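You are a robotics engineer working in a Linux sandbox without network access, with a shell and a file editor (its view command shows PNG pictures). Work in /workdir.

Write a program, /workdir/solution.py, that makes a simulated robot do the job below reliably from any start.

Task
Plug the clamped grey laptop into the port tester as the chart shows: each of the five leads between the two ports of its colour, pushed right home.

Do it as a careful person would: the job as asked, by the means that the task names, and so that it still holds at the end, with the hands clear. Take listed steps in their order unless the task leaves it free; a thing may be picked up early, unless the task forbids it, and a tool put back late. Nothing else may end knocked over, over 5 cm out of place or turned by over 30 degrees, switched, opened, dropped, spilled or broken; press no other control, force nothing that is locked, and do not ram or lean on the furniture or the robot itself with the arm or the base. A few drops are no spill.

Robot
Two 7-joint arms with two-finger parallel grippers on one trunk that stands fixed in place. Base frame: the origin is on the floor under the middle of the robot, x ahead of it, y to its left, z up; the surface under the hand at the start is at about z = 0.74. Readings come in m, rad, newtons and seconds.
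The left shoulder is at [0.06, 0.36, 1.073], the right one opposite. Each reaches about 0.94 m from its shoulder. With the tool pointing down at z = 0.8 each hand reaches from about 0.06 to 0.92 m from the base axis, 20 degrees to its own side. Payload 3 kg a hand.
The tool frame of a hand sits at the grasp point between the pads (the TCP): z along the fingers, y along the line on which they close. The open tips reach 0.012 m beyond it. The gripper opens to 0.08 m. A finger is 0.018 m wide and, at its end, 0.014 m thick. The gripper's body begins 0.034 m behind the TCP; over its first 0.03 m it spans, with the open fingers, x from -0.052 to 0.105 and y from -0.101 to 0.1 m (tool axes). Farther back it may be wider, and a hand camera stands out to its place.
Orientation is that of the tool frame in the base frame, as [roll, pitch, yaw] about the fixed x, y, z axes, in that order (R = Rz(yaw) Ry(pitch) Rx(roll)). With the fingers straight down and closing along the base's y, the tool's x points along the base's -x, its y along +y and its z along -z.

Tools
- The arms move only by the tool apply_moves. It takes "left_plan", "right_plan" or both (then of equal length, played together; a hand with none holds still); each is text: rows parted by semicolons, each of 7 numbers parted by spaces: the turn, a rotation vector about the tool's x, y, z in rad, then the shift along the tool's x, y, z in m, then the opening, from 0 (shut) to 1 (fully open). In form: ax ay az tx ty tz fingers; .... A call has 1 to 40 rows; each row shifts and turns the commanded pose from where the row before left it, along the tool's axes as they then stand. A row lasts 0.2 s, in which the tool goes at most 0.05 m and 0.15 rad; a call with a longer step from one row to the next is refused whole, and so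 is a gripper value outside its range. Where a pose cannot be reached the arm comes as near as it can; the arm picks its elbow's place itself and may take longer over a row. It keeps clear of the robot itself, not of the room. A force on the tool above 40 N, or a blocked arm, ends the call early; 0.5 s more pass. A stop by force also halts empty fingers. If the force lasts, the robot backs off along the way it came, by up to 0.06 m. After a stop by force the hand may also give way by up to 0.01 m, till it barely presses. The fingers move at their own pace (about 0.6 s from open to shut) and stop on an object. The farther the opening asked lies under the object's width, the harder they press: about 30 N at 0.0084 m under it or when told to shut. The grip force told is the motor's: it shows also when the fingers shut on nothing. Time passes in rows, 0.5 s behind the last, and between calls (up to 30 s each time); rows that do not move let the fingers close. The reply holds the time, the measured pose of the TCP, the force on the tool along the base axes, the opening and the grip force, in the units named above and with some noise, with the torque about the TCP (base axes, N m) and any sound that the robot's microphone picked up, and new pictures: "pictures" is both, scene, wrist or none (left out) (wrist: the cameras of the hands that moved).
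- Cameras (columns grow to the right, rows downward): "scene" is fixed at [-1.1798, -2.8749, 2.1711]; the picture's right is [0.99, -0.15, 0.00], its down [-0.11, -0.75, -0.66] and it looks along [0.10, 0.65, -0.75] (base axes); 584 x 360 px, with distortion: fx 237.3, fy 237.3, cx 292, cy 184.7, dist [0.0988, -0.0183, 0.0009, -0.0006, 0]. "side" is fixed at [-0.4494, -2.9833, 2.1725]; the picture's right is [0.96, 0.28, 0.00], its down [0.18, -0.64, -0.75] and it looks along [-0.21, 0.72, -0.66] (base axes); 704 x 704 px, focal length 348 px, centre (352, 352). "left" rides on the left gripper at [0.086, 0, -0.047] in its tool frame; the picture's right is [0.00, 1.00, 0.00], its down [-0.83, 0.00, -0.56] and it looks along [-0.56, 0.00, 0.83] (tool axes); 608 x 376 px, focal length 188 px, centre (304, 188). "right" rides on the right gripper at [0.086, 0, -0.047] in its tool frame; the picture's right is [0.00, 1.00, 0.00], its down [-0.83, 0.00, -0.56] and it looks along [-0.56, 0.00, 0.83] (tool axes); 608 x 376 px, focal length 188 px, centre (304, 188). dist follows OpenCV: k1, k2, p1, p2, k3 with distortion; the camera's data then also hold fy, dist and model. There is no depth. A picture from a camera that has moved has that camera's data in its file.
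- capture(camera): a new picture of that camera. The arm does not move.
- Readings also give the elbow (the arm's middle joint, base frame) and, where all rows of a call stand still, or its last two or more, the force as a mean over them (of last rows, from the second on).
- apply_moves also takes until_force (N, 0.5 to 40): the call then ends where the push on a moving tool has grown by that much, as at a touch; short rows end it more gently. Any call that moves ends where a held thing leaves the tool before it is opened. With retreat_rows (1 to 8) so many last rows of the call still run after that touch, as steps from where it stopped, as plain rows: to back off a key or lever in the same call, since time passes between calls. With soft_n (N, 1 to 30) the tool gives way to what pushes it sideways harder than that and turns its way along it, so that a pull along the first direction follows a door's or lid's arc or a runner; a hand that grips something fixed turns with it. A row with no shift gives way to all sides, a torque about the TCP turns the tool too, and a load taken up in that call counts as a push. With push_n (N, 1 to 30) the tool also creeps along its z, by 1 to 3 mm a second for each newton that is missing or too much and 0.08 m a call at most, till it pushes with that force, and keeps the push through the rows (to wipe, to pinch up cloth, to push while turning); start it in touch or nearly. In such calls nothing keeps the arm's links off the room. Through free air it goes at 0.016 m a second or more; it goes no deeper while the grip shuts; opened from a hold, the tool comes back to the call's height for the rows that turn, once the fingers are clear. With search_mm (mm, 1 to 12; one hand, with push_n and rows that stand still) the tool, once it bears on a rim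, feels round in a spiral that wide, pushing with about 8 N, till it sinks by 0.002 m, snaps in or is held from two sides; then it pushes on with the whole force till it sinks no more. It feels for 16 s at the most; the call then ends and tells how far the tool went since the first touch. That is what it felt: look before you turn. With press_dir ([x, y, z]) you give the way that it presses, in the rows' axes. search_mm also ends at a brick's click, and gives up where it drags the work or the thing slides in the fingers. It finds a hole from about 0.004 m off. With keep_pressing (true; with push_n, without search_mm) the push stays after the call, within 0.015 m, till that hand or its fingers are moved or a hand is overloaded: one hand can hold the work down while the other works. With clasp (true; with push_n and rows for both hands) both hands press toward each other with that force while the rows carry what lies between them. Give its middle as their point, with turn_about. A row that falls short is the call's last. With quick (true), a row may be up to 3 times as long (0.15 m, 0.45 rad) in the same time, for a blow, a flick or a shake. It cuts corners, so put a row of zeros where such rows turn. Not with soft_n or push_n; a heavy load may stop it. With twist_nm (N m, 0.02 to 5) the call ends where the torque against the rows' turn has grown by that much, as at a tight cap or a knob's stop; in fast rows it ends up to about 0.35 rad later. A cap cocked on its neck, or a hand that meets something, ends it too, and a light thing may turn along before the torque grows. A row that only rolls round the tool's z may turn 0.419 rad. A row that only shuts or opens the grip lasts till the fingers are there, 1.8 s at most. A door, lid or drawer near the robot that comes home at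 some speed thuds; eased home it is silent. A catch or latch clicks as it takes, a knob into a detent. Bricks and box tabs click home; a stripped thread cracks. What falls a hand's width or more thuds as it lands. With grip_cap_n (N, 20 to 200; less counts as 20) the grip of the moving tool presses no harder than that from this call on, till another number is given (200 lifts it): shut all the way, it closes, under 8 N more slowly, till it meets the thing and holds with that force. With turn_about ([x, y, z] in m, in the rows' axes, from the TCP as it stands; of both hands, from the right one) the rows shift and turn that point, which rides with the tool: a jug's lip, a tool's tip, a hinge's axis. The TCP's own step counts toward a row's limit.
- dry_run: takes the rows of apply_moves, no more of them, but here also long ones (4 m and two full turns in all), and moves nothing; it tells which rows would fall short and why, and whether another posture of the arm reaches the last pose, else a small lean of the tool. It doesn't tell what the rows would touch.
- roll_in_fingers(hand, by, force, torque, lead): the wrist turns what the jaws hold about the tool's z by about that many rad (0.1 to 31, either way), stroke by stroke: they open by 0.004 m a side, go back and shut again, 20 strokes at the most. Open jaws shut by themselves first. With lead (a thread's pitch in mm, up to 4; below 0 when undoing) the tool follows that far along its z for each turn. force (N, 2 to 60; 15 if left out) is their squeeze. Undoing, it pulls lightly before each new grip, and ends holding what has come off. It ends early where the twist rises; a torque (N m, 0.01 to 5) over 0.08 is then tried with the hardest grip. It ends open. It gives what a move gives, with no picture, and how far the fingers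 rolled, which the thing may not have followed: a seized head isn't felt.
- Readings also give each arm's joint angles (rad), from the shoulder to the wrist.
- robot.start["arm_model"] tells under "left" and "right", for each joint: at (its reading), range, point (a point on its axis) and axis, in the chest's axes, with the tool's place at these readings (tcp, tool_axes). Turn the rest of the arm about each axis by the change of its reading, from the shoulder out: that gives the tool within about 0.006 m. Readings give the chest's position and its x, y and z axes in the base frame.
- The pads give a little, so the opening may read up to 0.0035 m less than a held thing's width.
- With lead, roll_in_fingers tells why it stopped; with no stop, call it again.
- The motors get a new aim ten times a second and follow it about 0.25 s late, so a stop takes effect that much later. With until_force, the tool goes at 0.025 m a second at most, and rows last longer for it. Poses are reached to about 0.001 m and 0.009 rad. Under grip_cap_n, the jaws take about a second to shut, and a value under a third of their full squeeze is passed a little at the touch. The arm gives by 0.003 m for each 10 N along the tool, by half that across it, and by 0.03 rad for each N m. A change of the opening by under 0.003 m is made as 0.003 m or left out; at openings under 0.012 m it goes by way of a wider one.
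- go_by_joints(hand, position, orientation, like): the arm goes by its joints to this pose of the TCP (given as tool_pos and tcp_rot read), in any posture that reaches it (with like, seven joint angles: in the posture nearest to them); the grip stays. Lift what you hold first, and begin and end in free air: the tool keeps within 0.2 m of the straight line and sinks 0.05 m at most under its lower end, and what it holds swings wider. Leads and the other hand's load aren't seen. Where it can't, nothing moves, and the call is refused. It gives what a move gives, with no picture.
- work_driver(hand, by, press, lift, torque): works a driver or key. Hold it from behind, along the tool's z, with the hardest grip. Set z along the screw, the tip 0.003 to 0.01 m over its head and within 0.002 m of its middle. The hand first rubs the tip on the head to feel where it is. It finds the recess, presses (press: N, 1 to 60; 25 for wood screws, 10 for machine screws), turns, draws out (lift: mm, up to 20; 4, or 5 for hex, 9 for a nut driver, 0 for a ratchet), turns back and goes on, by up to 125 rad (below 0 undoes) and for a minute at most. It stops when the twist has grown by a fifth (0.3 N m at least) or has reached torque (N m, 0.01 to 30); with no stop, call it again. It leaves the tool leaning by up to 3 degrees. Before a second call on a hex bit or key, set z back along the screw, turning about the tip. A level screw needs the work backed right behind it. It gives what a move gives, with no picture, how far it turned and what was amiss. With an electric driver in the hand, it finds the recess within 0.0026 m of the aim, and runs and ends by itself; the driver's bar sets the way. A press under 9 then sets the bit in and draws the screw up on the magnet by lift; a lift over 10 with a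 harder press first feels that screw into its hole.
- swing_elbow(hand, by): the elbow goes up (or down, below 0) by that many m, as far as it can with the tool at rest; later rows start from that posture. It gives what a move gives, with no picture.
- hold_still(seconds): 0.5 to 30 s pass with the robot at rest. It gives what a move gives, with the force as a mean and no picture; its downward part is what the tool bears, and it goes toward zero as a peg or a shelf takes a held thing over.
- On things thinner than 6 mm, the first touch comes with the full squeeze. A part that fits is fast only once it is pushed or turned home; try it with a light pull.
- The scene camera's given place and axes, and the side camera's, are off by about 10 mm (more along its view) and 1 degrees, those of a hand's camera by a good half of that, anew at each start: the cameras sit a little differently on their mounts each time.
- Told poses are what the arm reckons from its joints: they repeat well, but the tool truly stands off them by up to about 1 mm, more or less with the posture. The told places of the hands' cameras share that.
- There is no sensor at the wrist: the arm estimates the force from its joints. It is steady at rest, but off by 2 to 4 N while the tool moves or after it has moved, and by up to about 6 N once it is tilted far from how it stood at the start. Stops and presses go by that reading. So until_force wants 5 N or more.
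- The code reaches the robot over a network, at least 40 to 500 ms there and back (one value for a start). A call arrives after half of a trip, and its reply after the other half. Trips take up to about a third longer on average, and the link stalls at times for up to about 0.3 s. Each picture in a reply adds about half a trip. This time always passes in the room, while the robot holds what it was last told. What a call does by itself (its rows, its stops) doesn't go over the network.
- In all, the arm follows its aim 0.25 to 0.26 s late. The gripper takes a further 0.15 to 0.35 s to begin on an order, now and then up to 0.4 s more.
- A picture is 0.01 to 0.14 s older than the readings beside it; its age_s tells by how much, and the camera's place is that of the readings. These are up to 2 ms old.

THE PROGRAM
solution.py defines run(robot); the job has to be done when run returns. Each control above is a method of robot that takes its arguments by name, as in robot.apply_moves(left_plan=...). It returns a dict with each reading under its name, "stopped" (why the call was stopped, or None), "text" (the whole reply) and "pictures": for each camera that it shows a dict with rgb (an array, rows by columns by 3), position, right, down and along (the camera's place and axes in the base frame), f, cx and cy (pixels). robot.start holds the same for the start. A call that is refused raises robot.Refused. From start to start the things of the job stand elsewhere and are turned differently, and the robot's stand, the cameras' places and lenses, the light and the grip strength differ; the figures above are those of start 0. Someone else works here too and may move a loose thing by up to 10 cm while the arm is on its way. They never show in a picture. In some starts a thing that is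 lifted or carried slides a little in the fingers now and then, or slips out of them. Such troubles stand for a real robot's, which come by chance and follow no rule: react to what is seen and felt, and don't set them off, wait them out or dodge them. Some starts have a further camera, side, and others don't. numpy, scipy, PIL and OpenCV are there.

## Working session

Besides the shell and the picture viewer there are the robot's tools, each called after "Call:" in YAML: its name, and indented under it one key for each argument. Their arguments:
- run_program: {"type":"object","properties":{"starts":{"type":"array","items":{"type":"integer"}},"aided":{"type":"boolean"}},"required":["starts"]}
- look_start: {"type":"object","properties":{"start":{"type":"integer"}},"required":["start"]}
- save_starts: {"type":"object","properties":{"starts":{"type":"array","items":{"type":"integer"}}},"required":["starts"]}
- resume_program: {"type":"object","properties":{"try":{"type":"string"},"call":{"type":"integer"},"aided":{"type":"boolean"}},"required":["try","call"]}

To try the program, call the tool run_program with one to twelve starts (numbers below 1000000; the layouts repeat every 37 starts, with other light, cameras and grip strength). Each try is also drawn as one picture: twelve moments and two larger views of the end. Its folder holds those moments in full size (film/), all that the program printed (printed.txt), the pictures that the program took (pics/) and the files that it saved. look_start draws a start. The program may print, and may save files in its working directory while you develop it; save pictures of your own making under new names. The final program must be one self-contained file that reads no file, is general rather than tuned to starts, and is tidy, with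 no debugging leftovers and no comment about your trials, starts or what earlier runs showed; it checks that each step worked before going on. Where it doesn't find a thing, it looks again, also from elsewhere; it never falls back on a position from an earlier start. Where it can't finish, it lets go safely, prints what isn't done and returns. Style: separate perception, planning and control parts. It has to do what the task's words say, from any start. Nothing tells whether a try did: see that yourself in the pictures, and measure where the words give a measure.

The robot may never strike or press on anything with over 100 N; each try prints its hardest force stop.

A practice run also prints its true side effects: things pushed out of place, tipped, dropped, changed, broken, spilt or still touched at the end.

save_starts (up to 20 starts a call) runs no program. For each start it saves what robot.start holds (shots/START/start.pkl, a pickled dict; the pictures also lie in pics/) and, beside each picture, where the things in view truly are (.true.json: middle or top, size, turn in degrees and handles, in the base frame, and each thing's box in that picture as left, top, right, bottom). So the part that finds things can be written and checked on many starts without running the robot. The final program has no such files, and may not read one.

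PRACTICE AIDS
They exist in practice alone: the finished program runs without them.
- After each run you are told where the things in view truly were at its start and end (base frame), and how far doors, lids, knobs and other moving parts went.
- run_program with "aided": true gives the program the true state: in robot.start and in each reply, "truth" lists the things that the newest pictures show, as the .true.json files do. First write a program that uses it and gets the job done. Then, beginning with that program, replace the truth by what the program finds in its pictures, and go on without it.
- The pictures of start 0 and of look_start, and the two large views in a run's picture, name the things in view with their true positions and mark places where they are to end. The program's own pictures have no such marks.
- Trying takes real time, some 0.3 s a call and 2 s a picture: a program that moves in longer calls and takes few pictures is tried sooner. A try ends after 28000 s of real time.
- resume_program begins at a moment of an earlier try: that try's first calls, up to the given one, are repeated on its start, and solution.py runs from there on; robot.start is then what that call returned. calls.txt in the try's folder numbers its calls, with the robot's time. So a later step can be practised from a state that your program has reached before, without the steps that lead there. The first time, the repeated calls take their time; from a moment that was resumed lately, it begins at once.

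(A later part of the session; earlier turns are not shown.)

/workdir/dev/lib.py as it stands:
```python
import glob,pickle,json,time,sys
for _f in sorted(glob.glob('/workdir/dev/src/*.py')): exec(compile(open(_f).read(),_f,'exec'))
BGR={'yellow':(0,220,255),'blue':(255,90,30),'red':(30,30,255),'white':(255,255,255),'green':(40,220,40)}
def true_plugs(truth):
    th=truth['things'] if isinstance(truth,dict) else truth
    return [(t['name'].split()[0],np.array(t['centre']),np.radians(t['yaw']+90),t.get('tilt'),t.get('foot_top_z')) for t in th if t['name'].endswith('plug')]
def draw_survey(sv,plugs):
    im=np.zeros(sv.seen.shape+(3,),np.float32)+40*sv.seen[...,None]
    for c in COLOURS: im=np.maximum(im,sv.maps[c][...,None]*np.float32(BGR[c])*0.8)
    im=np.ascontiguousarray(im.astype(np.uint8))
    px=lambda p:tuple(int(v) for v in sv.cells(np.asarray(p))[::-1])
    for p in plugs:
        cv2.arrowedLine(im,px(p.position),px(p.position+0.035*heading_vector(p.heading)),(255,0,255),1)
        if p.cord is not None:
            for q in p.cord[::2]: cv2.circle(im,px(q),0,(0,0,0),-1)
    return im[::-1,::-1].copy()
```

```bash
cd /workdir; cat dev/src/60_arm.py dev/src/65_port.py
```

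```text
# ----------------------------------------------------------------------------------------------
# Control
# ----------------------------------------------------------------------------------------------


class Arms:
    """Both arms: turns poses into rows, and keeps the newest readings and the sounds heard."""

    MAX_ROWS = 40
    SNAG_FORCE = 11

    def __init__(self, robot):
        self.robot = robot
        self.reading = robot.start
        self.cameras = {side: Camera() for side in SIDES}
        self.opening = {side: self.width(side) for side in SIDES}
        self.sounds = Counter()
        self.snags = 0

    def position(self, side):
        return np.array(self.reading[f'{side}_tool_pos'])

    def axes(self, side):
        return Rotation.from_euler('xyz', self.reading[f'{side}_tcp_rot']).as_matrix()

    def pose(self, side):
        return Pose.from_axes(self.position(side), self.axes(side))

    def width(self, side):
        return self.reading[f'{side}_grip_width']

    def is_at(self, side, pose):
        return (np.linalg.norm(self.position(side) - pose.position) < 0.005
                and Rotation.from_matrix(self.axes(side).T @ pose.axes).magnitude() < 0.06)

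    def listen(self, reply):
        for sound in ('snap', 'pop'):
            self.sounds[sound] += str(reply.get('heard')).count(sound)
        return reply

    def heard(self, sound):
        """How often a sound has come since this was last asked."""
        return self.sounds.pop(sound, 0)

    def look(self, side):
        fingers = [self.position(side) + corners @ self.axes(side).T
                   for corners in finger_corners(self.width(side))]
        return View(self.listen(self.robot.capture(camera=side))['pictures'][side], self.cameras[side], fingers)

    def rows_through(self, side, goals, step=0.045, turn=0.13):
        """Rows that lead from the present pose through the goals."""
        rows = []
        start, position, axes = self.pose(side), self.position(side), self.axes(side)
        for goal in goals:
            shift, swing = goal.position - start.position, goal.angles - start.angles
            count = int(max(np.linalg.norm(shift) / step, np.linalg.norm(swing) / turn)) + 1
            for share in np.arange(1, count + 1) / count:
                pose = Pose(start.position + share * shift, *start.angles + share * swing)
                spin = Rotation.from_matrix(axes.T @ pose.axes).as_rotvec()
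                spin *= min(1.0, 0.149 / (np.linalg.norm(spin) + 1e-9))
                rows.append([*spin, *axes.T @ (pose.position - position), self.opening[side]])
                position, axes = pose.position, axes @ Rotation.from_rotvec(spin).as_matrix()
            start = goal
        return rows

    def rest_rows(self, side, count):
        return [[0.0] * 6 + [self.opening[side]]] * count

    def play(self, plans, **options):
        """Play rows for one or both hands. Returns whether they ran to their end."""
        length = max(map(len, plans.values()))
        plans = {side: rows + self.rest_rows(side, length - len(rows)) for side, rows in plans.items()}
        for first in range(0, length, self.MAX_ROWS):
            texts = {f'{side}_plan': '; '.join(
                ' '.join(f'{value:.6f}' for value in (*row[:6], min(1.0, row[6] / FULL_OPENING)))
                for row in rows[first:first + self.MAX_ROWS]) for side, rows in plans.items()}
            self.reading = self.listen(self.robot.apply_moves(**texts, **options))
            if self.reading['stopped']:
                return False
        return True

    def move(self, side, *goals, step=0.045, **options):
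        return self.play({side: self.rows_through(side, goals, step)}, **options)

    def move_both(self, goals):
        return self.play({side: self.rows_through(side, goals[side]) + self.rest_rows(side, 1) for side in goals})

    def carry(self, side, *goals):
        """Move what is held, but stop if its cord snags. Each snag lets the next pull be a little harder."""
        if self.move(side, *goals, step=0.01, until_force=min(self.SNAG_FORCE + 3 * self.snags, 30)):
            return True
        note('SNAG', self.reading['stopped'], np.array(self.reading[f'{side}_ft_force']), self.width(side))
        self.snags += self.width(side) > 0.001
        return False

    def shift(self, side, offset, **options):
        return self.move(side, self.pose(side).shifted(offset), **options)

    def screw(self, side, angle=0.0, advance=0.0):
        """Turn about the fingers' direction and go along it."""
        count = int(max(abs(angle) / 0.25, abs(advance) / 0.01)) + 1
        return self.play({side: [[0.0, 0.0, angle / count, 0.0, 0.0, advance / count, self.opening[side]]] * count})

    def press(self, side, direction, force, goals=(), **options):
        """Keep pushing along a direction, at rest or on the way through some goals."""
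        rows = self.rows_through(side, goals, 0.001) or self.rest_rows(side, 3)
        return self.play({side: rows}, push_n=force, press_dir=(self.axes(side).T @ direction).tolist(), **options)

    def route(self, side, goal, height):
        """Poses that lead to a goal by way of at least this height."""
        here = self.pose(side)
        ends = [pose.at_height(height) for pose in (here, goal) if pose.position[2] < height - 0.005]
        return [*ends, goal]

    def restore_posture(self, side, goal):
        """Go to a goal by the joints, if the arm fell short of it or its elbow or wrist has wandered."""
        joints = self.reading[f'{side}_joint angles']
        if self.is_at(side, goal) and abs(joints[0] - joints[2]) < 0.5 and abs(joints[4]) < 0.6:
            return
        try:
            self.reading = self.listen(self.robot.go_by_joints(
                hand=side, position=goal.position.tolist(), like=list(self.robot.start[f'{side}_joint angles']),
                orientation=Rotation.from_matrix(goal.axes).as_euler('xyz').tolist()))
            note('restored', side, np.array(self.reading[f'{side}_joint angles']), self.is_at(side, goal), self.reading['stopped'])
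        except self.robot.Refused as refusal:
            print(f'The {side} arm keeps its posture:', refusal)

    def set_opening(self, side, opening):
        self.opening[side] = opening
        return self.play({side: self.rest_rows(side, 2)})


class PortWork:
    """What one hand does with a plug at its port."""

    SEARCH_FORCE = 26
    FIRM_FORCE = 32
    SLEEVE_GAP = 0.008

    def __init__(self, arms, grasp, device, colour):
        self.arms, self.grasp, self.device, self.colour = arms, grasp, device, colour
        self.side, self.kind = grasp.side, KINDS[colour]
        self.ahead = device.axes[:, 0]
        arms.heard('snap')

    def pose(self, gap):
        return port_pose(self.grasp, self.device, self.colour, gap)

    @property
    def home_gap(self):
        return self.kind.front - self.kind.tip

    def snapped(self, stage):
        note(stage, (self.arms.position(self.side) - self.pose(self.home_gap).position) @ self.device.axes * 1000, self)
        return self.arms.heard('snap') > 0

    def feel_in(self):
        """Feel for the port with the plug's nose, and push on."""
        self.arms.move(self.side, self.pose(0.012), step=0.01)
        self.arms.move(self.side, self.pose(0.005), step=0.004)
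        self.arms.press(self.side, self.ahead, self.SEARCH_FORCE, search_mm=5)
        return self.snapped('search')

    def nose_is_in(self):
        return (self.arms.position(self.side) - self.pose(0.0).position) @ self.ahead > 0.0035

    def regrip(self):
        """Take the plug anew where it rests in the port. Returns whether it is there."""
        arms, side = self.arms, self.side
        self.grasp = squared_grasp(self.grasp, self.colour)
        arms.set_opening(side, self.kind.width + 0.007)
        arms.move(side, self.pose(self.home_gap + 0.004).shifted(-UP * SAG), step=0.006)
        arms.set_opening(side, 0.0)
        return arms.width(side) > 0.7 * self.kind.height

    def push_firmly(self):
        self.arms.shift(self.side, self.ahead * 0.018, step=0.002, until_force=self.FIRM_FORCE)
        return self.snapped('firm')

    def push_from_behind(self):
        """Push on the plug's shoulders with the fingers astride its sleeve, and rock it up and down."""
        arms, side, kind = self.arms, self.side, self.kind
        arms.set_opening(side, kind.width + 0.007)
        behind = self.pose(kind.grip_place - kind.rear + FINGER_WIDTH / 2).shifted(-UP * SAG)
        arms.move(side, behind, step=0.008)
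        arms.set_opening(side, self.SLEEVE_GAP)
        arms.shift(side, self.ahead * 0.026, step=0.002, until_force=self.FIRM_FORCE)
        if self.snapped('behind'):
            return True
        for rise in (0.002, -0.004, 0.006, -0.008):
            arms.press(side, self.ahead, 30, [arms.pose(side).shifted(UP * rise)])
            if self.snapped('rock'):
                return True
        return False

    def withdraw(self):
        self.arms.move(self.side, self.pose(0.03), step=0.005)
        self.arms.heard('pop')

    def push_home(self):
        """Returns whether the plug has snapped in. If not, it is drawn back from the port."""
        if self.feel_in():
            return True
        if self.nose_is_in() and self.regrip():
            if self.snapped('regrip') or self.push_firmly() or self.push_from_behind():
                return True
            self.regrip()
        self.withdraw()
        return False


class NoseTurn:
    """The free hand takes a held plug by its nose and turns it until it sits flat and straight.

    The left hand stays nearly upright, which keeps its elbow off the wall.
    """

    OPENING = 0.032

    def __init__(self, arms, grasp, colour, spot):
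        self.arms, self.grasp, self.colour, self.spot = arms, grasp, colour, spot
        self.side, self.helper, self.kind = grasp.side, OTHER[grasp.side], KINDS[colour]
        self.yaw, self.lean = (-np.pi / 2, 0.2) if self.side == 'left' else (np.pi / 2, 1.25)
        self.axis = frame(self.yaw, self.lean)[:, 0]
        self.quarter = np.pi / 2 if self.helper == 'right' else -np.pi / 2

    def holder_pose(self):
        return Pose(self.spot - frame(self.yaw, self.lean) @ self.grasp.to_plug, self.yaw,
                    self.lean + self.grasp.pose.tilt)

    def helper_pose(self, gap):
        """With its tips this far before the plug's body."""
        return Pose(self.spot + self.axis * (self.kind.front + gap + FINGER_TIP), -self.yaw, np.pi / 2 - self.lean)

    def take_nose(self):
        """Shut the helper on the nose, close to the body. The spot follows the plug."""
        arms, helper = self.arms, self.helper
        for _ in range(5):
            arms.move(helper, self.helper_pose(0.0), step=0.006, until_force=10)
            arms.set_opening(helper, 0.0)
            note('nose', arms.width(helper), arms.width(self.side), self)
            if arms.width(helper) < 0.0015:
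                break
            if arms.width(helper) < arms.width(self.side) - 0.0025:
                return True
            arms.set_opening(helper, self.OPENING)
            self.spot = self.spot + self.axis * 0.0025
        return False

    def turn_once(self):
        """Returns whether the plug is now held across its width."""
        arms, side, helper = self.arms, self.side, self.helper
        arms.set_opening(side, self.OPENING)
        turned = arms.screw(helper, angle=self.quarter)
        was_on_side = arms.width(helper) < np.mean(self.kind.hole) - 0.0016
        self.grasp = squared_grasp(self.grasp, self.colour)
        arms.move(side, self.holder_pose().shifted(self.axis * -0.001), step=0.005)
        arms.set_opening(side, 0.0)
        note('turned', arms.width(helper), arms.width(side), self)
        arms.set_opening(helper, self.OPENING)
        arms.screw(helper, advance=-0.03)
        rolled = Rotation.from_matrix(arms.axes(helper).T @ self.helper_pose(0.0).axes).as_rotvec()
        arms.screw(helper, angle=rolled[2])
        return turned and (was_on_side or self.kind.round_nose)

    def holding(self):
        return self.arms.width(self.side) > 0.7 * self.kind.height

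    def run(self, helper_rest):
        """Returns whether it worked. The hands swing round while upright, so that no wrist flips over."""
        arms, side, helper = self.arms, self.side, self.helper
        upright = Pose(self.spot - UP * 0.03, self.yaw)
        waiting = Pose(self.spot + heading_vector(self.yaw) * 0.2 + UP * 0.08, -self.yaw)
        if not arms.carry(side, *arms.route(side, upright, upright.position[2])):
            return False
        arms.move(side, self.holder_pose(), step=0.025)
        done = False
        if self.holding() and arms.is_at(side, self.holder_pose()):
            way = [waiting, self.helper_pose(0.12)] if helper == 'right' else [self.helper_pose(0.12)]
            arms.opening[helper] = self.OPENING
            arms.move(helper, *way, self.helper_pose(0.025))
            for _ in range(3):
                if done or not self.holding() or not self.take_nose():
                    break
                done = self.turn_once()
            arms.set_opening(helper, self.OPENING)
            arms.move(helper, *way[::-1], helper_rest)
        arms.move(side, upright, step=0.025)
        return done and self.holding()
```

```bash
cd /workdir; cat dev/src/70_job.py; cat dev/debug.py
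```

```text
def note(*words):
    pass


class Job:
    """The whole job, step by step."""

    MAX_STEPS = 60
    CARRY_HEIGHT = 0.09
    TRAVEL_HEIGHT = 0.115
    SURVEY_POSES = (Pose(np.array([-0.13, 0.16, 0.16]), 0.0, -0.3), Pose(np.array([-0.17, 0.125, 0.115]), 0.0, 0.1),
                    Pose(np.array([-0.04, 0.125, 0.16]), 0.0, -0.3), Pose(np.array([-0.15, 0.28, 0.16]), 0.0, -0.3))
    RESTING_POSES = {'left': Pose(np.array([0.6, 0.27, 1.25])), 'right': Pose(np.array([0.6, -0.33, 1.25]))}

    def __init__(self, robot):
        self.arms = Arms(robot)
        self.devices = []
        self.history = []
        self.phantoms = []

    @property
    def middle(self):
        """The point on the table halfway between the two rows of ports."""
        return np.mean([device.centre for device in self.devices], axis=0) - UP * PORT_HEIGHT

    def missing(self):
        return [(colour, device) for colour in COLOURS for device in self.devices if colour not in device.seated]

    def travel(self, goals):
        """Take the hands to their goals, high above everything."""
        height = self.middle[2] + self.TRAVEL_HEIGHT
        return self.arms.move_both({side: self.arms.route(side, goal, height) for side, goal in goals.items()})

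    def hover(self, side, pose, opening):
        """Bring one empty hand to a pose and the other out of its way."""
        self.arms.opening[side] = opening
        self.travel({side: pose, OTHER[side]: self.RESTING_POSES[OTHER[side]]})
        return self.arms.is_at(side, pose)

    def let_go(self, side):
        """Open, as wide as there is room so that no cord stays caught, and rise."""
        arms, here = self.arms, self.arms.pose(side)
        openings = arms.width(side) + np.array([0.008, 0.018, 0.034])
        room = clearance(here.position + hand_points(openings) @ here.axes.T, self.devices)
        arms.set_opening(side, min(FULL_OPENING, max([openings[0], *openings[room > 0.006]])))
        arms.move(side, here.at_height(max(here.position[2], self.middle[2] + self.TRAVEL_HEIGHT)), step=0.02)

    def find_devices(self):
        arms = self.arms
        for x, z in ((0.42, 0.98), (0.50, 0.95), (0.36, 0.95)):
            arms.move_both({'left': [Pose(np.array([x, 0.22, z]), 0.0, 0.3)],
                            'right': [Pose(np.array([x, -0.16, z]), 0.0, 0.3)]})
            found = []
            for side in SIDES:
                view = arms.look(side)
                arms.cameras[side].table_rgb = measure_table_colour(view)
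                found.append(find_port_rows(view))
            if all(len(rows) == 2 for rows in found):
                self.devices = [found[0][0], found[1][1]]
                if self.calibrate_cameras():
                    return True
        return False

    def calibrate_cameras(self):
        arms, views, agreeing = self.arms, {side: [] for side in SIDES}, {}
        poses = [Pose(np.array([-0.10, 0.0, 0.09]), 0.0, 0.4), Pose(np.array([-0.07, -0.04, 0.07]), 0.5, 0.35),
                 Pose(np.array([-0.06, 0.0, 0.06]), 0.0, 0.0), Pose(np.array([-0.07, 0.04, 0.07]), -0.5, 0.35),
                 Pose(np.array([-0.06, 0.0, 0.05]), 0.0, 0.45)]
        for pose in poses:
            arms.move_both({side: [pose.shifted(device.centre + (0, outward, 0))]
                            for side, device, outward in zip(SIDES, self.devices, (0.015, -0.015))})
            for side, device in zip(SIDES, self.devices):
                views[side].append(arms.look(side))
                if pose is poses[0] and calibrate(arms.cameras[side], device, views[side], (0.03, 0.004)) < 2:
                    return False
        for side, device in zip(SIDES, self.devices):
            agreeing[side] = calibrate(arms.cameras[side], device, views[side], (0.015, 0.004, 0.002))
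            note('calibrated', side, agreeing[side], device.centre, device.yaw, arms.cameras[side].mount)
        return min(agreeing.values()) >= 10

    def look_over_table(self, pose):
        """A view with the left hand at this pose from the middle, and one from its mirror image."""
        self.arms.opening = dict.fromkeys(SIDES, 0.03)
        goals = {side: replace(pose, position=self.middle + pose.position * (1, mirror, 1))
                 for side, mirror in zip(SIDES, (1, -1))}
        self.travel(goals)
        if pose is self.SURVEY_POSES[0]:
            for side in SIDES:
                self.arms.restore_posture(side, goals[side])
        return [self.arms.look(side) for side in SIDES]

    def next_step(self):
        """Look at the table, from more places if need be, and decide what to do."""
        wanted, views, step = Counter(colour for colour, _ in self.missing()), [], None
        for pose in self.SURVEY_POSES:
            views += self.look_over_table(pose)
            survey = Survey(views, self.devices)
            leads = {colour: survey.find_plugs(colour, count, self.phantoms) for colour, count in wanted.items()}
            unseen = wanted - Counter(plug.colour for plugs in leads.values() for plug in plugs)
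            last = pose is self.SURVEY_POSES[-1]
            if last or not unseen:
                step = Planner(survey, leads, unseen, self.devices, self.history).choose(guessing=last)
            note('step', survey, list(leads.values()), step)
            if step and step.cost < FAIR_COST:
                break
        return step

    def aim(self, step):
        """Look at the plug from close by. Returns the grasp's final pose, or None if the plug isn't there."""
        plug = step.plug
        seen = Survey([self.arms.look(step.grasp.side)], self.devices).fit_plug(plug, (-15, 0, 15), 0.012)
        if seen.quality < PLUG_QUALITY:
            note('close up', seen.quality)
            self.phantoms.append(plug)
            return None
        position, disagreement = triangulate(plug, seen)
        note('close up', seen.quality, (position - plug.position) * 1000, disagreement * 1000, wrap(seen.heading - plug.heading))
        return step.grasp.pose.shifted(position - plug.position) if disagreement < 0.006 else None

    def come_down(self, side, pose):
        """Lower the open fingers until they are at the table. Returns whether they got there."""
        arms = self.arms
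        arms.move(side, pose.shifted(UP * 0.02), step=0.02)
        for aside in (0.0, 0.002, -0.002):
            goal = pose.shifted(pose.axes[:, 1] * aside + UP * 0.0012)
            if aside:
                arms.move(side, arms.pose(side).shifted(UP * 0.004), goal.shifted(UP * 0.018), step=0.01)
            arms.move(side, goal, step=0.003, until_force=7)
            note('down', (arms.position(side) - pose.position) * 1000, arms.reading['stopped'], arms.reading[f'{side}_ft_force'][2])
            if arms.position(side)[2] - pose.position[2] < 0.0058:
                return True
        return False

    def pick(self, step):
        """Take hold of the plug or its cord. Returns whether the hand holds that and nothing else."""
        arms, grasp, kind = self.arms, step.grasp, KINDS[step.plug.colour]
        side = grasp.side
        if not self.hover(side, grasp.pose.shifted(UP * 0.06), grasp.opening):
            note('hover not reached', arms.reading['stopped'])
            return False
        pose = grasp.pose if step.action == 'drag' else self.aim(step)
        if pose is None or not self.come_down(side, pose):
            return False
        arms.set_opening(side, 0.0)
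        note('grip', arms.width(side), (arms.position(side) - pose.position) * 1000, step)
        if step.action == 'drag':
            return 0.001 < arms.width(side) < 0.0065
        grasp.width = min(kind.width, kind.height, key=lambda size: abs(size - GRIP_GIVE - arms.width(side)))
        raised = pose.position[2] - grasp.pose.position[2]
        middle = self.middle[2] + raised + (kind.width + kind.height - grasp.width) / 2
        grasp.to_plug[2] = middle - arms.position(side)[2]
        return -0.002 < arms.width(side) - grasp.width < 0.0015

    def lift_path(self, step, here, height):
        """Poses that raise what is held, after drawing the plug out from under a device's edge."""
        plug = step.plug
        if step.action == 'drag':
            back = here.position[0] - (self.middle[0] - 0.115)
        else:
            back = 0.004 - clearance(plug.position + heading_vector(plug.heading)[None] * plug.shape.tip, self.devices)
        low = here.shifted(UP * (height if step.action == 'drag' else 0.012))
        away = low.shifted((-max(back, 0.0), 0, 0))
        return [low, away, away.at_height(here.position[2] + height)]

    def lay_down(self, step, height):
        """Take what is held to its parking place, or else back, and lower it. Returns whether it got there."""
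        arms, side = self.arms, step.grasp.side
        parked = step.parking is not None and arms.carry(side, step.parking.shifted(UP * height))
        if not parked and arms.width(side) > 0.001:
            arms.carry(side, self.lift_path(step, step.grasp.pose, height)[-1])
        arms.move(side, arms.pose(side).at_height(step.grasp.pose.position[2] - 0.002), step=0.004, until_force=6)
        note('laid', arms.width(side), arms.reading['stopped'])
        return parked

    def park(self, step):
        side, height = step.grasp.side, 0.022 if step.action == 'drag' else 0.04
        lifted = self.arms.carry(side, *self.lift_path(step, self.arms.pose(side), height))
        return self.lay_down(step if lifted else replace(step, parking=None), height)

    def square_up(self, grasp, colour):
        """Have the other hand set the plug right. Returns the new grasp, or None."""
        turn = NoseTurn(self.arms, grasp, colour, self.middle + (-0.19, 0.0, 0.17))
        return turn.grasp if turn.run(self.RESTING_POSES[turn.helper]) else None

    def insert(self, step):
        """Carry the held plug to its port and seat it, or else lay it down again."""
        arms, grasp, device, colour = self.arms, step.grasp, step.device, step.plug.colour
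        side, kind = grasp.side, KINDS[colour]
        height = self.middle[2] + self.CARRY_HEIGHT

        def holding():
            return arms.width(side) > 0.7 * kind.height

        free = arms.carry(side, *self.lift_path(step, arms.pose(side), height - arms.position(side)[2]))
        for attempt in range(3):
            if free and (attempt or (grasp.width < kind.width and not kind.round_nose)):
                grasp = self.square_up(grasp, colour)
            if grasp is None or not free or not holding():
                break
            work = PortWork(arms, grasp, device, colour)
            free = arms.carry(side, *arms.route(side, work.pose(0.03), height))
            note('carried', arms.width(side), arms.reading['stopped'], work)
            if not (free and holding() and arms.is_at(side, work.pose(0.03))):
                break
            if work.push_home():
                device.seated.add(colour)
                return True
            grasp = work.grasp
        if holding():
            arms.carry(side, arms.pose(side).at_height(max(height, arms.position(side)[2])))
            self.lay_down(step, self.CARRY_HEIGHT)
        return False

    def check_ports(self):
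        """Look at the ports from above, and feel where they aren't as thought. Returns how many lost a plug."""
        self.arms.opening = dict.fromkeys(SIDES, FULL_OPENING)
        self.travel({side: Pose(device.centre + (-0.02, 0.0, 0.10)) for side, device in zip(SIDES, self.devices)})
        views, before = [self.arms.look(side) for side in SIDES], self.missing()
        for (view, device), colour in itertools.product(zip(views, self.devices), COLOURS):
            if shows_plug_in(view, device, colour) != (colour in device.seated):
                self.try_seat(device, colour)
        return max(0, len(self.missing()) - len(before))

    def try_seat(self, device, colour):
        """Push on a plug that should be seated. Returns whether it snapped, or None if it is gone."""
        side = serving_side(device, colour)
        grasp = squared_grasp(Grasp(side, Pose(np.zeros(3)), 0.0, 0.0, np.zeros(3), False, 0.0), colour)
        work = PortWork(self.arms, grasp, device, colour)
        above = work.pose(work.home_gap + 0.004)
        self.hover(side, above.shifted(UP * 0.03), KINDS[colour].width + 0.008)
        self.arms.move(side, above, step=0.004, until_force=10)
        snapped = work.push_firmly() if work.regrip() else None
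        device.seated = device.seated - {colour} if snapped is None else device.seated | {colour}
        self.let_go(side)
        return snapped

    def mend(self, pulled, last_colour):
        """Find out which plugs have been pulled, and push home those that still hang in their ports."""
        pulled -= self.check_ports()
        seated = [(colour, device) for device in self.devices for colour in sorted(device.seated)]
        for colour, device in sorted(seated, key=lambda pair: pair[0] != last_colour):
            if pulled <= 0:
                break
            pulled -= self.try_seat(device, colour) is not False

    def work(self):
        for _ in range(self.MAX_STEPS):
            if not self.missing() and not self.check_ports():
                return
            step = self.next_step()
            if step is None:
                return
            done = self.pick(step) and (self.insert(step) if step.action == 'insert' else self.park(step))
            self.let_go(step.grasp.side)
            note('done', done, dict(+self.arms.sounds))
            if not (done and step.action == 'insert'):
                self.history.append((step, not done))
            if pulled := self.arms.heard('pop'):
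                self.mend(pulled, step.plug.colour)

    def stand_clear(self):
        for side in SIDES:
            self.let_go(side)
        self.travel(self.RESTING_POSES)


def run(robot):
    job = Job(robot)
    if not job.find_devices():
        print('Not done: the ports were not found, so nothing was plugged in.')
        return
    try:
        job.work()
    except robot.Refused as refusal:
        print('A move was refused:', refusal)
    job.stand_clear()
    for colour, device in job.missing():
        print(f"Not done: the {colour} lead is not in the {'laptop' if device is job.devices[0] else 'tester'}.")


import pickle, time, traceback
_LOG = open('log.txt', 'w'); _TXT = open('texts.txt', 'w'); _REC = []; _STATE = {}
_BGR = {'yellow': (0, 220, 255), 'blue': (255, 90, 30), 'red': (30, 30, 255), 'white': (255, 255, 255), 'green': (40, 220, 40)}
def _fmt(w):
    if isinstance(w, np.ndarray): return '[' + ' '.join('%.4g' % round(float(v), 4 if _STATE.get('fine') else 1) for v in w.ravel()) + ']'
    if isinstance(w, float): return '%.4g' % w
    return str(w)[:70].replace('stopped in row','stop').replace(' hand): the force on the tool','')
def _draw(sv, leads, step):
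    im = np.zeros(sv.seen.shape + (3,), np.float32) + 40 * sv.seen[..., None]
    for c in COLOURS: im = np.maximum(im, sv.maps[c][..., None] * np.float32(_BGR[c]) * 0.85)
    im = np.ascontiguousarray(im.astype(np.uint8))
    px = lambda p: tuple(int(v) for v in sv.cells(np.asarray(p))[::-1])
    for p in sum(leads, []):
        cv2.arrowedLine(im, px(p.position), px(p.position + 0.035 * heading_vector(p.heading)), (255, 0, 255), 1)
    if step:
        g = step.grasp
        for pose, col in ((g.pose, (255, 255, 0)), (step.parking, (0, 140, 255))):
            if pose is None: continue
            for f in finger_corners(g.opening):
                pts = pose.position + f[f[:, 2] > 0] @ pose.axes.T
                cv2.polylines(im, [cv2.convexHull(np.int32([px(q) for q in pts]))], True, col, 1)
            pts = pose.position + box_corners((-.022, -.103, -.034), (.022, .103, -.034)) @ pose.axes.T
            cv2.polylines(im, [cv2.convexHull(np.int32([px(q) for q in pts]))], True, col, 1)
    return im[::-1, ::-1].copy()
def _true(side, colour, ref):
    job = _STATE['job']; arms = job.arms
    if not arms.robot.start.get('truth'): return ''
    arms.look(side); tr = _REC[-1]['truth']; th = tr['things'] if isinstance(tr, dict) else tr
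    th = [t for t in th if t['name'].endswith('plug') and t['name'].startswith(colour)]
    if not th: return '{unseen}'
    t = min(th, key=lambda t: np.linalg.norm(np.array(t['centre']) - arms.position(side))); c = np.array(t['centre'])
    off = (c - arms.position(side)) @ frame(arms.pose(side).yaw) * 1000
    out = '{v%d hand %.0f %.0f p%d' % (len(_REC) - 1, off[0], off[2], t['tilt'] - 90)
    if ref is not None:
        out += ' port %.1f %.1f %.1f' % tuple((c - ref) * 1000)
    return out + ' ext%.0f}' % ((np.ptp(t['foot_top_z']) - KINDS[colour].height) * 1000)
def note(*words):
    job = _STATE['job']; t = job.arms.reading['t']
    last = words[-1]
    if isinstance(last, PortWork):
        text = job.arms.reading['text']; extra = []
        if words[0] == 'search':
            _TXT.write(text + '\n\n'); _TXT.flush()
        if job.arms.sounds['snap']: extra = ['SNAP']
        words = [*words[:-1], *extra, _true(last.side, last.colour, last.device.port(last.colour) - last.ahead * last.kind.front)]
    elif isinstance(last, NoseTurn): words = [*words[:-1], _true(last.side, last.colour, None), 'j7', job.arms.reading[last.helper + '_joint angles'][6]]
    elif words[0] == 'grip': words = [*words[:-1], _true(last.grasp.side, last.plug.colour, None)]
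    if words[0] == 'done':
        words = [*words, 'elbow', _STATE.pop('elbow', 0)]
    _STATE['fine'] = words[0] in ('step', 'calibrated')
    if words[0] == 'step':
        _, sv, leads, step = words; n = _STATE['n'] = _STATE.get('n', 0) + 1
        im = _draw(sv, leads, step)
        words = ['STEP', n, 'pic', len(_REC), ' '.join('%s%.2f' % (p.colour[0] if p.shape == KINDS[p.colour] else p.colour[0].upper(), p.quality) for p in sum(leads, []))]
        if step:
            g = step.grasp; p = step.plug
            words += ['\n    ', step.action, p.colour, 'LT'[step.device is job.devices[1]], g.side, 'at', (p.position - job.middle)[:2].round(3), 'head', round(np.degrees(p.heading)),
                      'yaw', round(np.degrees(g.pose.yaw)), 'tilt', g.pose.tilt, 'open', round(g.opening, 3), 'cost', round(g.cost, 2), round(step.cost, 2)]
            cv2.putText(im, '%d %s %s %s' % (n, step.action, p.colour, g.side), (5, 20), 0, 0.7, (255, 255, 255), 2)
        cv2.imwrite('map%02d.png' % n, im)
    print('%6.1f' % t, *map(_fmt, words), file=_LOG, flush=True)
_look = Arms.look
def _look2(self, side):
    real = self.robot
    class Spy:
        def capture(_, **k):
            r = real.capture(**k); _STATE['last'] = r; return r
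    self.robot = Spy()
    try: v = _look(self, side)
    finally: self.robot = real
    r = _STATE['last']; job = _STATE['job']
    pic = dict(r['pictures'][side]); name = 'v%03d.png' % len(_REC)
    cv2.imwrite(name, np.asarray(pic.pop('rgb'))[..., ::-1])
    _REC.append(dict(side=side, pic=pic, file=name, truth=r.get('truth'), pos=self.position(side), axes=self.axes(side), width=self.width(side),
                     caller=traceback.extract_stack()[-2].name, t=self.reading['t'], step=_STATE.get('n', 0), seated=[set(d.seated) for d in job.devices]))
    return v
Arms.look = _look2
_play = Arms.play
def _play2(self, plans, **options):
    ok = _play(self, plans, **options); r = self.reading
    _STATE['elbow'] = max(_STATE.get('elbow', 0), r['left_elbow'][1])
    if r['stopped'] and not ('until_force' in options and 'changed by as much' in r['stopped']) and 'search_mm' not in options:
        print('%6.1f' % r['t'], 'STOP', traceback.extract_stack()[-3].name, str(r['stopped'])[:160], file=_LOG, flush=True)
    if r.get('heard') and 'snap' not in str(r['heard']): print('%6.1f' % r['t'], 'HEARD', r['heard'], file=_LOG, flush=True)
    return ok
Arms.play = _play2
_init = Job.__init__
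def _init2(self, robot):
    _init(self, robot); _STATE['job'] = self
Job.__init__ = _init2
_run = run
def run(robot):
    try: _run(robot)
    except Exception:
        traceback.print_exc(file=_LOG); print(traceback.format_exc()[-600:])
    finally:
        job = _STATE['job']; _LOG.flush()
        pickle.dump(dict(views=_REC, devices=[(d.centre, d.yaw, d.colours) for d in job.devices],
                         cameras={s: (c.mount, c.table_rgb) for s, c in job.arms.cameras.items()}), open('rec.pkl', 'wb'))
```

```bash
cd /workdir; ls runs | tail -5; ls runs/$(ls runs | tail -1); cat dev/brief.py; cat dev/mont.py; cat dev/t_plan.py dev/t_first.py; cat dev/R
```

```text
022_start21
022_start24
022_start26
022_start32
022_start7
calls.txt
film
film.png
log.txt
map01.png
map02.png
map03.png
map04.png
map05.png
map06.png
map07.png
map08.png
map09.png
map10.png
map11.png
map12.png
map13.png
map14.png
map15.png
map16.png
map17.png
map18.png
map19.png
map20.png
map21.png
map22.png
map23.png
map24.png
map25.png
map26.png
map27.png
map28.png
pics
printed.txt
rec.pkl
solution.py
texts.txt
v000.png
v001.png
v002.png
v003.png
v004.png
v005.png
v006.png
v007.png
v008.png
v009.png
v010.png
v011.png
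v012.png
v013.png
v014.png
v015.png
v016.png
v017.png
v018.png
v019.png
v020.png
v021.png
v022.png
v023.png
v024.png
v025.png
v026.png
v027.png
v028.png
v029.png
v030.png
v031.png
v032.png
v033.png
v034.png
v035.png
v036.png
v037.png
v038.png
v039.png
v040.png
v041.png
v042.png
v043.png
v044.png
v045.png
v046.png
v047.png
v048.png
v049.png
v050.png
v051.png
v052.png
v053.png
v054.png
v055.png
v056.png
v057.png
v058.png
v059.png
v060.png
v061.png
v062.png
v063.png
v064.png
v065.png
v066.png
v067.png
v068.png
v069.png
v070.png
v071.png
v072.png
v073.png
v074.png
v075.png
v076.png
v077.png
v078.png
v079.png
v080.png
v081.png
v082.png
v083.png
v084.png
v085.png
v086.png
v087.png
v088.png
v089.png
v090.png
v091.png
v092.png
v093.png
v094.png
v095.png
v096.png
v097.png
v098.png
v099.png
v100.png
v101.png
v102.png
v103.png
v104.png
v105.png
v106.png
v107.png
v108.png
v109.png
v110.png
v111.png
v112.png
v113.png
v114.png
v115.png
v116.png
v117.png
v118.png
v119.png
v120.png
v121.png
v122.png
v123.png
v124.png
v125.png
v126.png
v127.png
v128.png
v129.png
v130.png
import sys,re
# one line per step; usage: brief.py [-b] dirs   (-b: only steps with trouble)
args=sys.argv[1:]; bad='-b' in args; short='-l' not in args; args=[a for a in args if a[0]!='-']
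def tr(l,port=True):
    m=re.search(r'\{v(\d+) hand (\S+) (\S+) p(\S+)(?: port (\S+) (\S+) (\S+))? ext(\S+)\}',l)
    if not m: return ''
    g=m.groups()
    return '(%s,%s p%s%s%s)'%(g[1],g[2],g[3],' e'+g[7] if abs(int(g[7]))>1 else '',' @%.0f,%.0f,%.0f'%tuple(map(float,g[4:7])) if g[4] and port else '')
for f in args:
    print('==',f); out=''; lines=[]
    for l in open(f+'/log.txt'):
        w=l.split()
        if len(w)<2: continue
        if w[1]=='STEP': lines.append(out); out='%2s v%s n%d'%(w[2],w[4],len(w)-5)
        elif w[0] in('insert','park','drag'): out+=' %s %s %s %s %s h%s y%s t%s c%s'%(w[0][:4],w[1][:3],w[2],w[3][0],re.sub(r'\s+',' ',re.search(r'\[.*\]',l).group().replace('0.','.')),w[w.index('head')+1],w[w.index('yaw')+1],w[w.index('tilt')+1][-2:],'%.1f'%float(w[-1]))
        elif w[1]=='close': out+=' q%.2f'%float(w[3])
        elif w[1]=='down':
            z=float(re.search(r'\[(.*)\]',l).group(1).split()[2])
            if z>3: out+=' H%.0f'%z
        elif w[1]=='grip': out+=' g%.1f'%(float(w[2])*1000)+tr(l)
        elif w[1]=='carried': out+=' c%.1f'%(float(w[2])*1000)+tr(l,False)
        elif w[1] in('search','firm','behind','rock','regrip'): out+=' '+w[1][:4]+('!' if 'SNAP' in l else tr(l))
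        elif w[1]=='SNAG': out+=' <SNAG %s %s>'%(w[3],re.search(r'\[.*\]',l).group())
        elif w[1]=='STOP': out+=' <STOP %s %s>'%(w[2],(re.search(r'at \d+ N|blocked.{0,40}|left the|slip\w*',l) or re.search(r'hand\):.{0,50}',l)).group())
        elif w[1]=='caught': out+=' caught'+re.search(r'\[(.*?)\]',l).group(0)
        elif w[1] in('nose','turned'): out+=' %s%.1f/%.1f'%(w[1][0].upper(),float(w[2])*1000,float(w[3])*1000)+(tr(l) if w[1]=='turned' else '')
        elif w[1]=='laid': out+=' laid%.1f'%(float(w[2])*1000)
        elif w[1]=='done': out+=(' OK' if w[2]=='True' else ' FAIL')+(' POP' if 'pop' in l else '')+(' ELBOW'+w[-1] if float(w[-1])>0.44 else '')
        elif w[1]=='port': out+=' <port %s %s>'%(w[2],w[3]) if float(w[3])<0.8 else ''
        elif w[1] in('opening','calibrated') or w[1]=='restored' and 'True None' in l: pass
        else: out+=' <'+' '.join(w[1:])[:130]+'>'
    lines.append(out)
    for o in lines:
        if not re.search(r' (OK|FAIL)|<',o): continue
        if short: o=re.sub(r'\(-?\d+,-?\d+ (p\S+?)(?: e\d+)?( @\S+?)?\)',r'(\1\2)',o).replace('(p0)',''); o=re.sub(r' (laid|c)\d+\.\d(?=[ (])(\(.*?\))?(?= (sear|OK))','',o); o=re.sub(r'( [NT]\d+\.\d/\d+\.\d(\(.*?\))?)+',' TURN',o)
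        if o and not(bad and o.endswith('OK') and not re.search(r'caught| N\d|<',o)): print(o)
import sys,cv2,numpy as np
# usage: mont.py dir cols scale file...
d=sys.argv[1]; cols=int(sys.argv[2]); s=float(sys.argv[3]); ims=[]
for f in sys.argv[4:]:
    name=f
    if f[0]=='v' and f[1:].isdigit(): f='v%03d.png'%int(f[1:])
    if f[0]=='m' and f[1:].isdigit(): f='map%02d.png'%int(f[1:])
    im=cv2.imread(d+'/'+f)
    if f[0]=='v': im=im[::-1,::-1].copy(); im=np.clip(im*1.4,0,255).astype(np.uint8)
    im=cv2.resize(im,None,fx=s,fy=s,interpolation=cv2.INTER_CUBIC if s>1 else cv2.INTER_AREA)
    cv2.putText(im,name,(5,im.shape[0]-8),0,0.6,(255,255,0),2); ims.append(im)
h=max(i.shape[0] for i in ims); w=max(i.shape[1] for i in ims); rows=-(-len(ims)//cols)
out=np.zeros((rows*h,cols*w,3),np.uint8)
for k,i in enumerate(ims): out[k//cols*h:k//cols*h+i.shape[0],k%cols*w:k%cols*w+i.shape[1]]=i
cv2.imwrite('/workdir/view/a.png',out)
exec(open('/workdir/dev/lib.py').read())
def load(d):
    r=pickle.load(open(d+'/rec.pkl','rb')); cams={}
    for s,(m,t) in r['cameras'].items(): c=Camera(); c.mount=m; c.table_rgb=t; cams[s]=c
    def view(i):
        v=r['views'][i]; pic=dict(v['pic']); pic['rgb']=cv2.imread(d+'/'+v['file'])[...,::-1]
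        return View(pic,cams[v['side']],[v['pos']+c@v['axes'].T for c in finger_corners(v['width'])])
    def devs(i): return [Device(c,y,k,set(s)) for (c,y,k),s in zip(r['devices'],r['views'][i]['seated'])]
    return r,view,devs
if __name__=='__main__':
  for d in sys.argv[1:]:
    r,view,devs=load(d)
    I=[i for i,v in enumerate(r['views']) if v['caller'] in('survey','<listcomp>','look_over_table') and v['side']=='left']
    for i in I[:18:2]:
        D=devs(i); t0=time.time(); sv=Survey([view(i),view(i+1)],D)
        want=Counter(c for c in COLOURS for x in D if c not in x.seated)
        leads=[p for c,n in want.items() if (p:=sv.find_plugs(c,n,[]))]; t1=time.time()
        st=choose_step(leads,sv,D,[]); t2=time.time()
        hid=[p for c in want if (p:=sv.find_hidden_plugs(c))]; sh=choose_step(hid,sv,D,[])
        print(i,sum(want.values()),' '.join('%s%.2f' % (p.colour[0] if p.shape == KINDS[p.colour] else p.colour[0].upper(), p.quality) for p in sum(leads,[])),'%.1f %.1f %.1fs'%(t1-t0,t2-t1,time.time()-t2),st and (st.action,st.plug.colour,st.grasp.side,round(st.cost,1)),sh and (sh.plug.colour,round(sh.cost,1)))
exec(open('/workdir/dev/t_plan.py').read().split("if __name__")[0])
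dbg=open('/workdir/dev/debug.py').read(); exec(dbg[dbg.index('_BGR ='):dbg.index('def _fmt')]); exec(dbg[dbg.index('def _draw'):dbg.index('def _true')])
ims=[]
for a in sys.argv[1:]:
    d,i=a.split(':'); i=int(i); r,view,devs=load('/workdir/runs/'+d); D=devs(i); sv=Survey([view(i),view(i+1)],D)
    want=Counter(c for c in COLOURS for x in D if c not in x.seated); leads={c:sv.find_plugs(c,n,[]) for c,n in want.items()}
    un=want-Counter(p.colour for ps in leads.values() for p in ps); t0=time.time(); P=Planner(sv,leads,un,D,[]); st=P.choose(bool(un))
    print(a,dict(un),[(c,len(P.in_the_way_of(c))) for c in sorted(leads,key=P.urgency)],st and (st.action,st.plug.colour,st.grasp.side,round(st.cost,1),round(np.degrees(st.grasp.pose.yaw)),st.parking and round(np.degrees(st.parking.yaw))),'%.1fs'%(time.time()-t0))
    ims.append(_draw(sv,list(leads.values()),st)[:,90:-90])
h=min(i.shape[0] for i in ims); w=min(i.shape[1] for i in ims); ims=[i[:h,:w] for i in ims]
cv2.imwrite('/workdir/view/a.png',np.vstack([np.hstack(ims[k:k+2]) for k in range(0,len(ims),2)]))
runs/019_start1 runs/019_start18 runs/019_start2 runs/019_start24 runs/019_start26 runs/019_start27 runs/019_start32 runs/019_start35 runs/017_start0 runs/017_start6 runs/017_start13 runs/017_start1
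```

```bash
cd /workdir; python3 dev/brief.py runs/022_start26 runs/022_start13 runs/022_start24 | cut -c1-260
```

```text
== runs/022_start26
 1 v14 n10 park yel L r [-.061 .094] h-99 y36 t.3 c3.9 q0.96 g10.9 OK
 2 v18 n10 drag blu L l [-.047 .013] h120 y-78 t15 c4.6 g2.7(p5) OK
 3 v21 n10 drag blu L r [-.01 .024] h75 y86 t0 c5.2 g3.1(p7) OK
 4 v24 n10 drag red L r [-.067 -.055] h-108 y-78 t0 c3.2 g2.7 OK
 6 v29 n10 inse red T r [-.245 .239] h-165 y168 t0 c0.4 q0.83 g20.7(p4) sear(p-1 @-6,0,-0) TURN sear! OK
 7 v43 n9 drag red L l [-.105 -.094] h-93 y-72 t15 c4.2 g3.1 OK
 8 v46 n9 inse red L l [-.16 -.106] h-27 y0 t0 c0.7 q0.86 g20.7(p-2) sear(p-3 @-6,-0,1) TURN sear! OK
 9 v61 n8 inse gre L l [-.175 .049] h-126 y-108 t0 c1.8 q0.95 g9.0(p1) sear! OK
11 v69 n7 inse gre T r [-.16 .025] h-165 y168 t0 c3.6 q0.88 g9.0(p2) sear! OK
12 v75 n6 inse yel T l [-.257 -.125] h-105 y-132 t.3 c1.8 q0.90 g10.9(p1) sear! OK
13 v81 n5 drag yel L l [-.066 .007] h-63 y1 t0 c3.6 g3.1(p-17) <SNAG 11 [3.2 -1.3 0.1]> laid3.1 FAIL
17 v90 n4 drag yel L r [-.125 -.011] h-67 y46 t0 c6.4 g3.1(p-13) <SNAG 5 [2.2 -3.4 0.3]> laid3.1 FAIL
21 v99 n4 inse blu T r [-.249 .134] h126 y126 t0 c7.2 q0.95 g15.2(p7) sear! OK
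25 v111 n3 drag yel L r [-.106 -.098] h-102 y117 t0 c7.5 g2.3(p-13) <SNAG 4 [4.4 -4 0.6]> laid2.3 FAIL
29 v120 n3 drag yel L l [-.107 -.043] h-51 y-66 t0 c7.4 g2.7(p-14) <SNAG 4 [4.4 -6.1 -0.1]> laid2.7 FAIL
33 v129 n3 inse whi L r [-.221 -.128] h111 y142 t.3 c8.2 q0.83 g16.0 sear! OK
34 v135 n3 park blu L r [-.25 -.166] h138 y138 t0 c1.8 q0.97 g13.3(p6) OK
35 v139 n3 inse blu L l [-.253 -.1] h84 y57 t0 c0.7 q0.95 g13.3(p3) TURN sear! OK
39 v153 n1 inse whi T r [-.201 -.052] h-156 y165 t0 c8.6 q0.88 g16.0 sear! OK
43 v165 n0 drag yel L r [-.153 .005] h153 y98 t0 c9.2 g3.1(p-22) <SNAG 11 [9.6 -4.3 -0.4]> laid3.1 FAIL
44 v168 n1 inse yel L l [-.14 -.023] h153 y-171 t0 c5.0 q0.68 FAIL
48 v177 n1 park yel L l [-.14 -.023] h150 y-30 t0 c6.7 q0.74 H7 H8 H5 g10.9(p1) <SNAG 12 [8.8 7.7 0.3]> laid10.9 FAIL
52 v187 n1 park yel L r [-.151 -.016] h129 y138 t0 c7.3 q0.55 FAIL
56 v196 n0 drag yel L r [-.08 .001] h-55 y37 t0 c12.8 H7 H7 H7 FAIL
60 v204 n0 drag yel L l [-.086 .005] h-57 y-124 t15 c12.9 g2.7(p-2) <SNAG 7 [9.6 -8.4 0.4]> laid2.7 FAIL <STOP travel at 46 N> <restored left [0.3 0.5 0.1 1.9 -0 1 -0] False stopped (left passed its limit at 59 N (t>
61 v207 n1 inse yel L l [-.066 .017] h-36 y-9 t.3 c16.3 <HEARD pop>
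63 v211 n0 inse yel L l [-.066 .017] h-36 y-9 t.3 c16.3 <STOP travel at 59 N>
64 v213 n0 drag yel L l [-.096 .002] h-69 y2 t15 c13.7 g0.8(p-15) FAIL POP <port yellow 0.001031> <port white 0>
68 v224 n1 drag whi L l [-.089 .143] h48 y30 t0 c4.5 g2.7(p13) OK
69 v227 n2 inse yel L l [-.12 .04] h57 y57 t0 c2.6 q0.81 g10.9(p-5) sear! OK
70 v233 n1 inse whi L l [-.215 -.003] h63 y63 t0 c0.1 q0.98 g16.4(p8) sear(p3 @-6,-1,-1) regr(p3 @-6,-1,-1) firm! OK
== runs/022_start13
 1 v14 n10 park yel L l [-.05 .063] h-63 y-18 t.3 c3.4 q0.97 g11.1 OK
 2 v18 n10 drag yel L l [-.023 .081] h-12 y-10 t15 c3.2 g3.0 OK
 3 v21 n10 park blu T l [-.027 -.006] h117 y-90 t15 c3.9 q0.91 g14.4 OK
 4 v25 n10 park gre L l [-.114 .036] h-69 y-69 t15 c2.0 q0.97 g9.2 OK
 5 v29 n10 park gre T r [-.148 .021] h-63 y144 t0 c3.6 q0.75 g9.2 OK
 6 v33 n10 park red L l [-.165 .092] h-72 y-72 t0 c2.4 q0.97 g20.4 OK
 7 v37 n10 drag red L l [-.223 .072] h-87 y-83 t0 c3.1 g3.0 OK
 8 v40 n10 inse blu L r [-.285 -.128] h111 y111 t.3 c1.0 q0.93 g17.4(p-1) FAIL
 9 v44 n10 park blu L r [-.287 -.128] h114 y114 t0 c2.3 q0.93 g17.0(p-1) FAIL
10 v48 n10 drag blu L r [-.287 -.129] h114 y116 t0 c3.1 g2.6(p-1) <STOP lay_down at 56 N> OK
11 v51 n10 inse blu L l [-.265 -.206] h81 y45 t0 c1.0 q0.86 g13.3(p-4) TURN sear! OK
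12 v60 n9 drag blu T l [.022 -.021] h-18 y7 t.3 c3.7 g3.0(p3) OK
13 v63 n9 inse blu T r [-.151 .006] h-21 y-21 t0 c0.8 q0.92 g17.0(p5) FAIL
14 v67 n9 park blu T l [-.151 .007] h-21 y-21 t0 c2.2 q0.90 g17.0(p7) FAIL
15 v71 n9 inse blu T r [-.151 .005] h-24 y-24 t0 c2.8 q0.91 g17.0(p7) FAIL
16 v75 n9 park blu T r [-.151 .005] h-24 y156 t0 c3.5 q0.88 g17.0(p7) FAIL
17 v79 n9 drag blu T l [-.152 .004] h-24 y16 t0 c3.5 g3.0(p7) OK
18 v82 n9 drag blu T l [-.158 .01] h-33 y-169 t0 c4.3 g3.0(p8) OK
19 v85 n9 drag blu T l [-.168 .015] h-36 y11 t15 c4.4 g3.0(p7) <STOP lay_down at 40 N> OK
20 v88 n9 inse blu T r [-.16 .006] h-51 y-42 t0 c3.2 q0.93 g15.5 sear(p10 @-11,-2,-2) FAIL
21 v94 n9 drag blu T l [-.026 -.099] h-45 y-4 t0 c4.3 g3.0(p1) OK
22 v97 n9 park blu T l [-.161 -.005] h-18 y-171 t0 c5.1 q0.90 g23.3(p2) FAIL
23 v101 n9 drag blu T l [-.161 -.004] h-15 y-159 t0 c5.2 g3.0(p3) <STOP lay_down at 40 N> OK
24 v104 n9 inse red L l [-.179 .146] h-81 y-76 t0 c0.7 q0.95 g20.4 sear! OK
25 v110 n8 drag blu T l [-.152 .006] h-51 y-22 t0 c5.3 g3.0 OK
26 v113 n8 inse blu T r [-.146 -.033] h-57 y-57 t0 c1.3 q0.94 g16.6(p-1) FAIL
27 v117 n8 park blu T l [-.144 -.032] h-57 y-57 t0 c3.0 q0.93 g16.6(p-1) FAIL
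28 v121 n8 inse blu T r [-.144 -.032] h-57 y-57 t0 c3.5 q0.94 g16.6(p-2) FAIL
29 v125 n8 park blu T r [-.143 -.031] h-57 y123 t0 c4.1 q0.93 g16.6(p-2) FAIL
30 v129 n8 inse yel T r [-.248 -.09] h-78 y-69 t0 c0.8 q0.92 g11.5 sear! OK
31 v135 n7 drag yel L l [-.131 .285] h54 y72 t0 c3.4 g3.0(p-3) OK
32 v138 n7 inse blu T l [-.142 -.031] h-54 y-90 t15 c4.6 q0.84 g13.3(p-11) TURN sear! OK
33 v150 n6 inse yel L l [-.159 .214] h60 y60 t0 c0.0 q0.95 g11.1 sear! OK
34 v156 n5 inse red T r [-.226 .13] h-69 y-58 t0 c0.4 q0.97 g20.4(p-1) sear! OK
35 v162 n4 inse gre L l [-.152 -.129] h-48 y-48 t0 c0.1 q0.98 g9.2 sear! OK
36 v168 n3 inse gre T r [-.216 -.104] h-102 y-75 t0 c0.4 q0.94 g9.2(p1) sear! OK
37 v174 n2 drag whi T r [-.191 -.151] h123 y124 t0 c3.1 g2.6 OK
38 v177 n2 inse whi T r [-.218 -.163] h120 y120 t0 c0.8 q0.95 g16.3 sear! OK
39 v183 n1 inse whi L r [-.255 -.215] h141 y141 t15 c1.0 q0.69 FAIL
40 v186 n1 park whi L r [-.254 -.216] h144 y144 t0 c2.7 q0.69 g16.3 OK
41 v190 n1 inse whi L r [-.252 -.148] h90 y90 t15 c1.2 q0.94 g16.3 sear! OK
== runs/022_start24
 1 v14 n10 inse yel T l [-.072 .046] h-78 y-33 t.3 c1.8 q0.97 g11.2 sear! OK ELBOW0.4409
 2 v20 n9 inse yel L l [-.029 .054] h-9 y-9 t.3 c1.8 q0.96 g10.9 sear(p7 @-4,1,-2) TURN sear! OK
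 3 v32 n8 inse whi T r [-.162 -.021] h93 y85 t0 c1.5 q0.93 g16.2 sear! OK
 4 v38 n7 inse whi L l [-.2 -.022] h96 y65 t0 c1.1 q0.91 g16.2(p1) sear! OK
 5 v44 n6 drag blu T r [-.087 -.152] h81 y75 t15 c3.6 g3.0 OK
 6 v47 n6 inse red L l [-.162 .129] h-57 y-57 t0 c2.5 q0.96 H9 g20.1 sear! OK
 7 v53 n5 inse red T r [-.195 .111] h-54 y-49 t0 c0.7 q0.98 g20.1 sear! OK
 8 v59 n4 inse blu L l [-.124 -.171] h45 y36 t0 c1.0 q0.98 g14.2 sear! OK
 9 v65 n3 inse blu T l [-.138 -.19] h-75 y-75 t0 c0.2 q0.94 g14.2 sear! OK
10 v71 n2 inse gre T l [-.286 .098] h-75 y-75 t.3 c1.3 q0.97 g8.9 sear! OK
11 v77 n1 inse gre L l [-.141 -.069] h-99 y-117 t0 c4.5 q0.94 H4 g9.2(p-7) sear(p-8 @-7,0,4) regr(p-3 @-8,0,2) firm! OK
```

```bash
cd /workdir; python3 dev/mont.py runs/022_start13 3 0.9 m13 m26 m08 v63 v64 v114 v113 v40 v41
```

```text
(no output)
```

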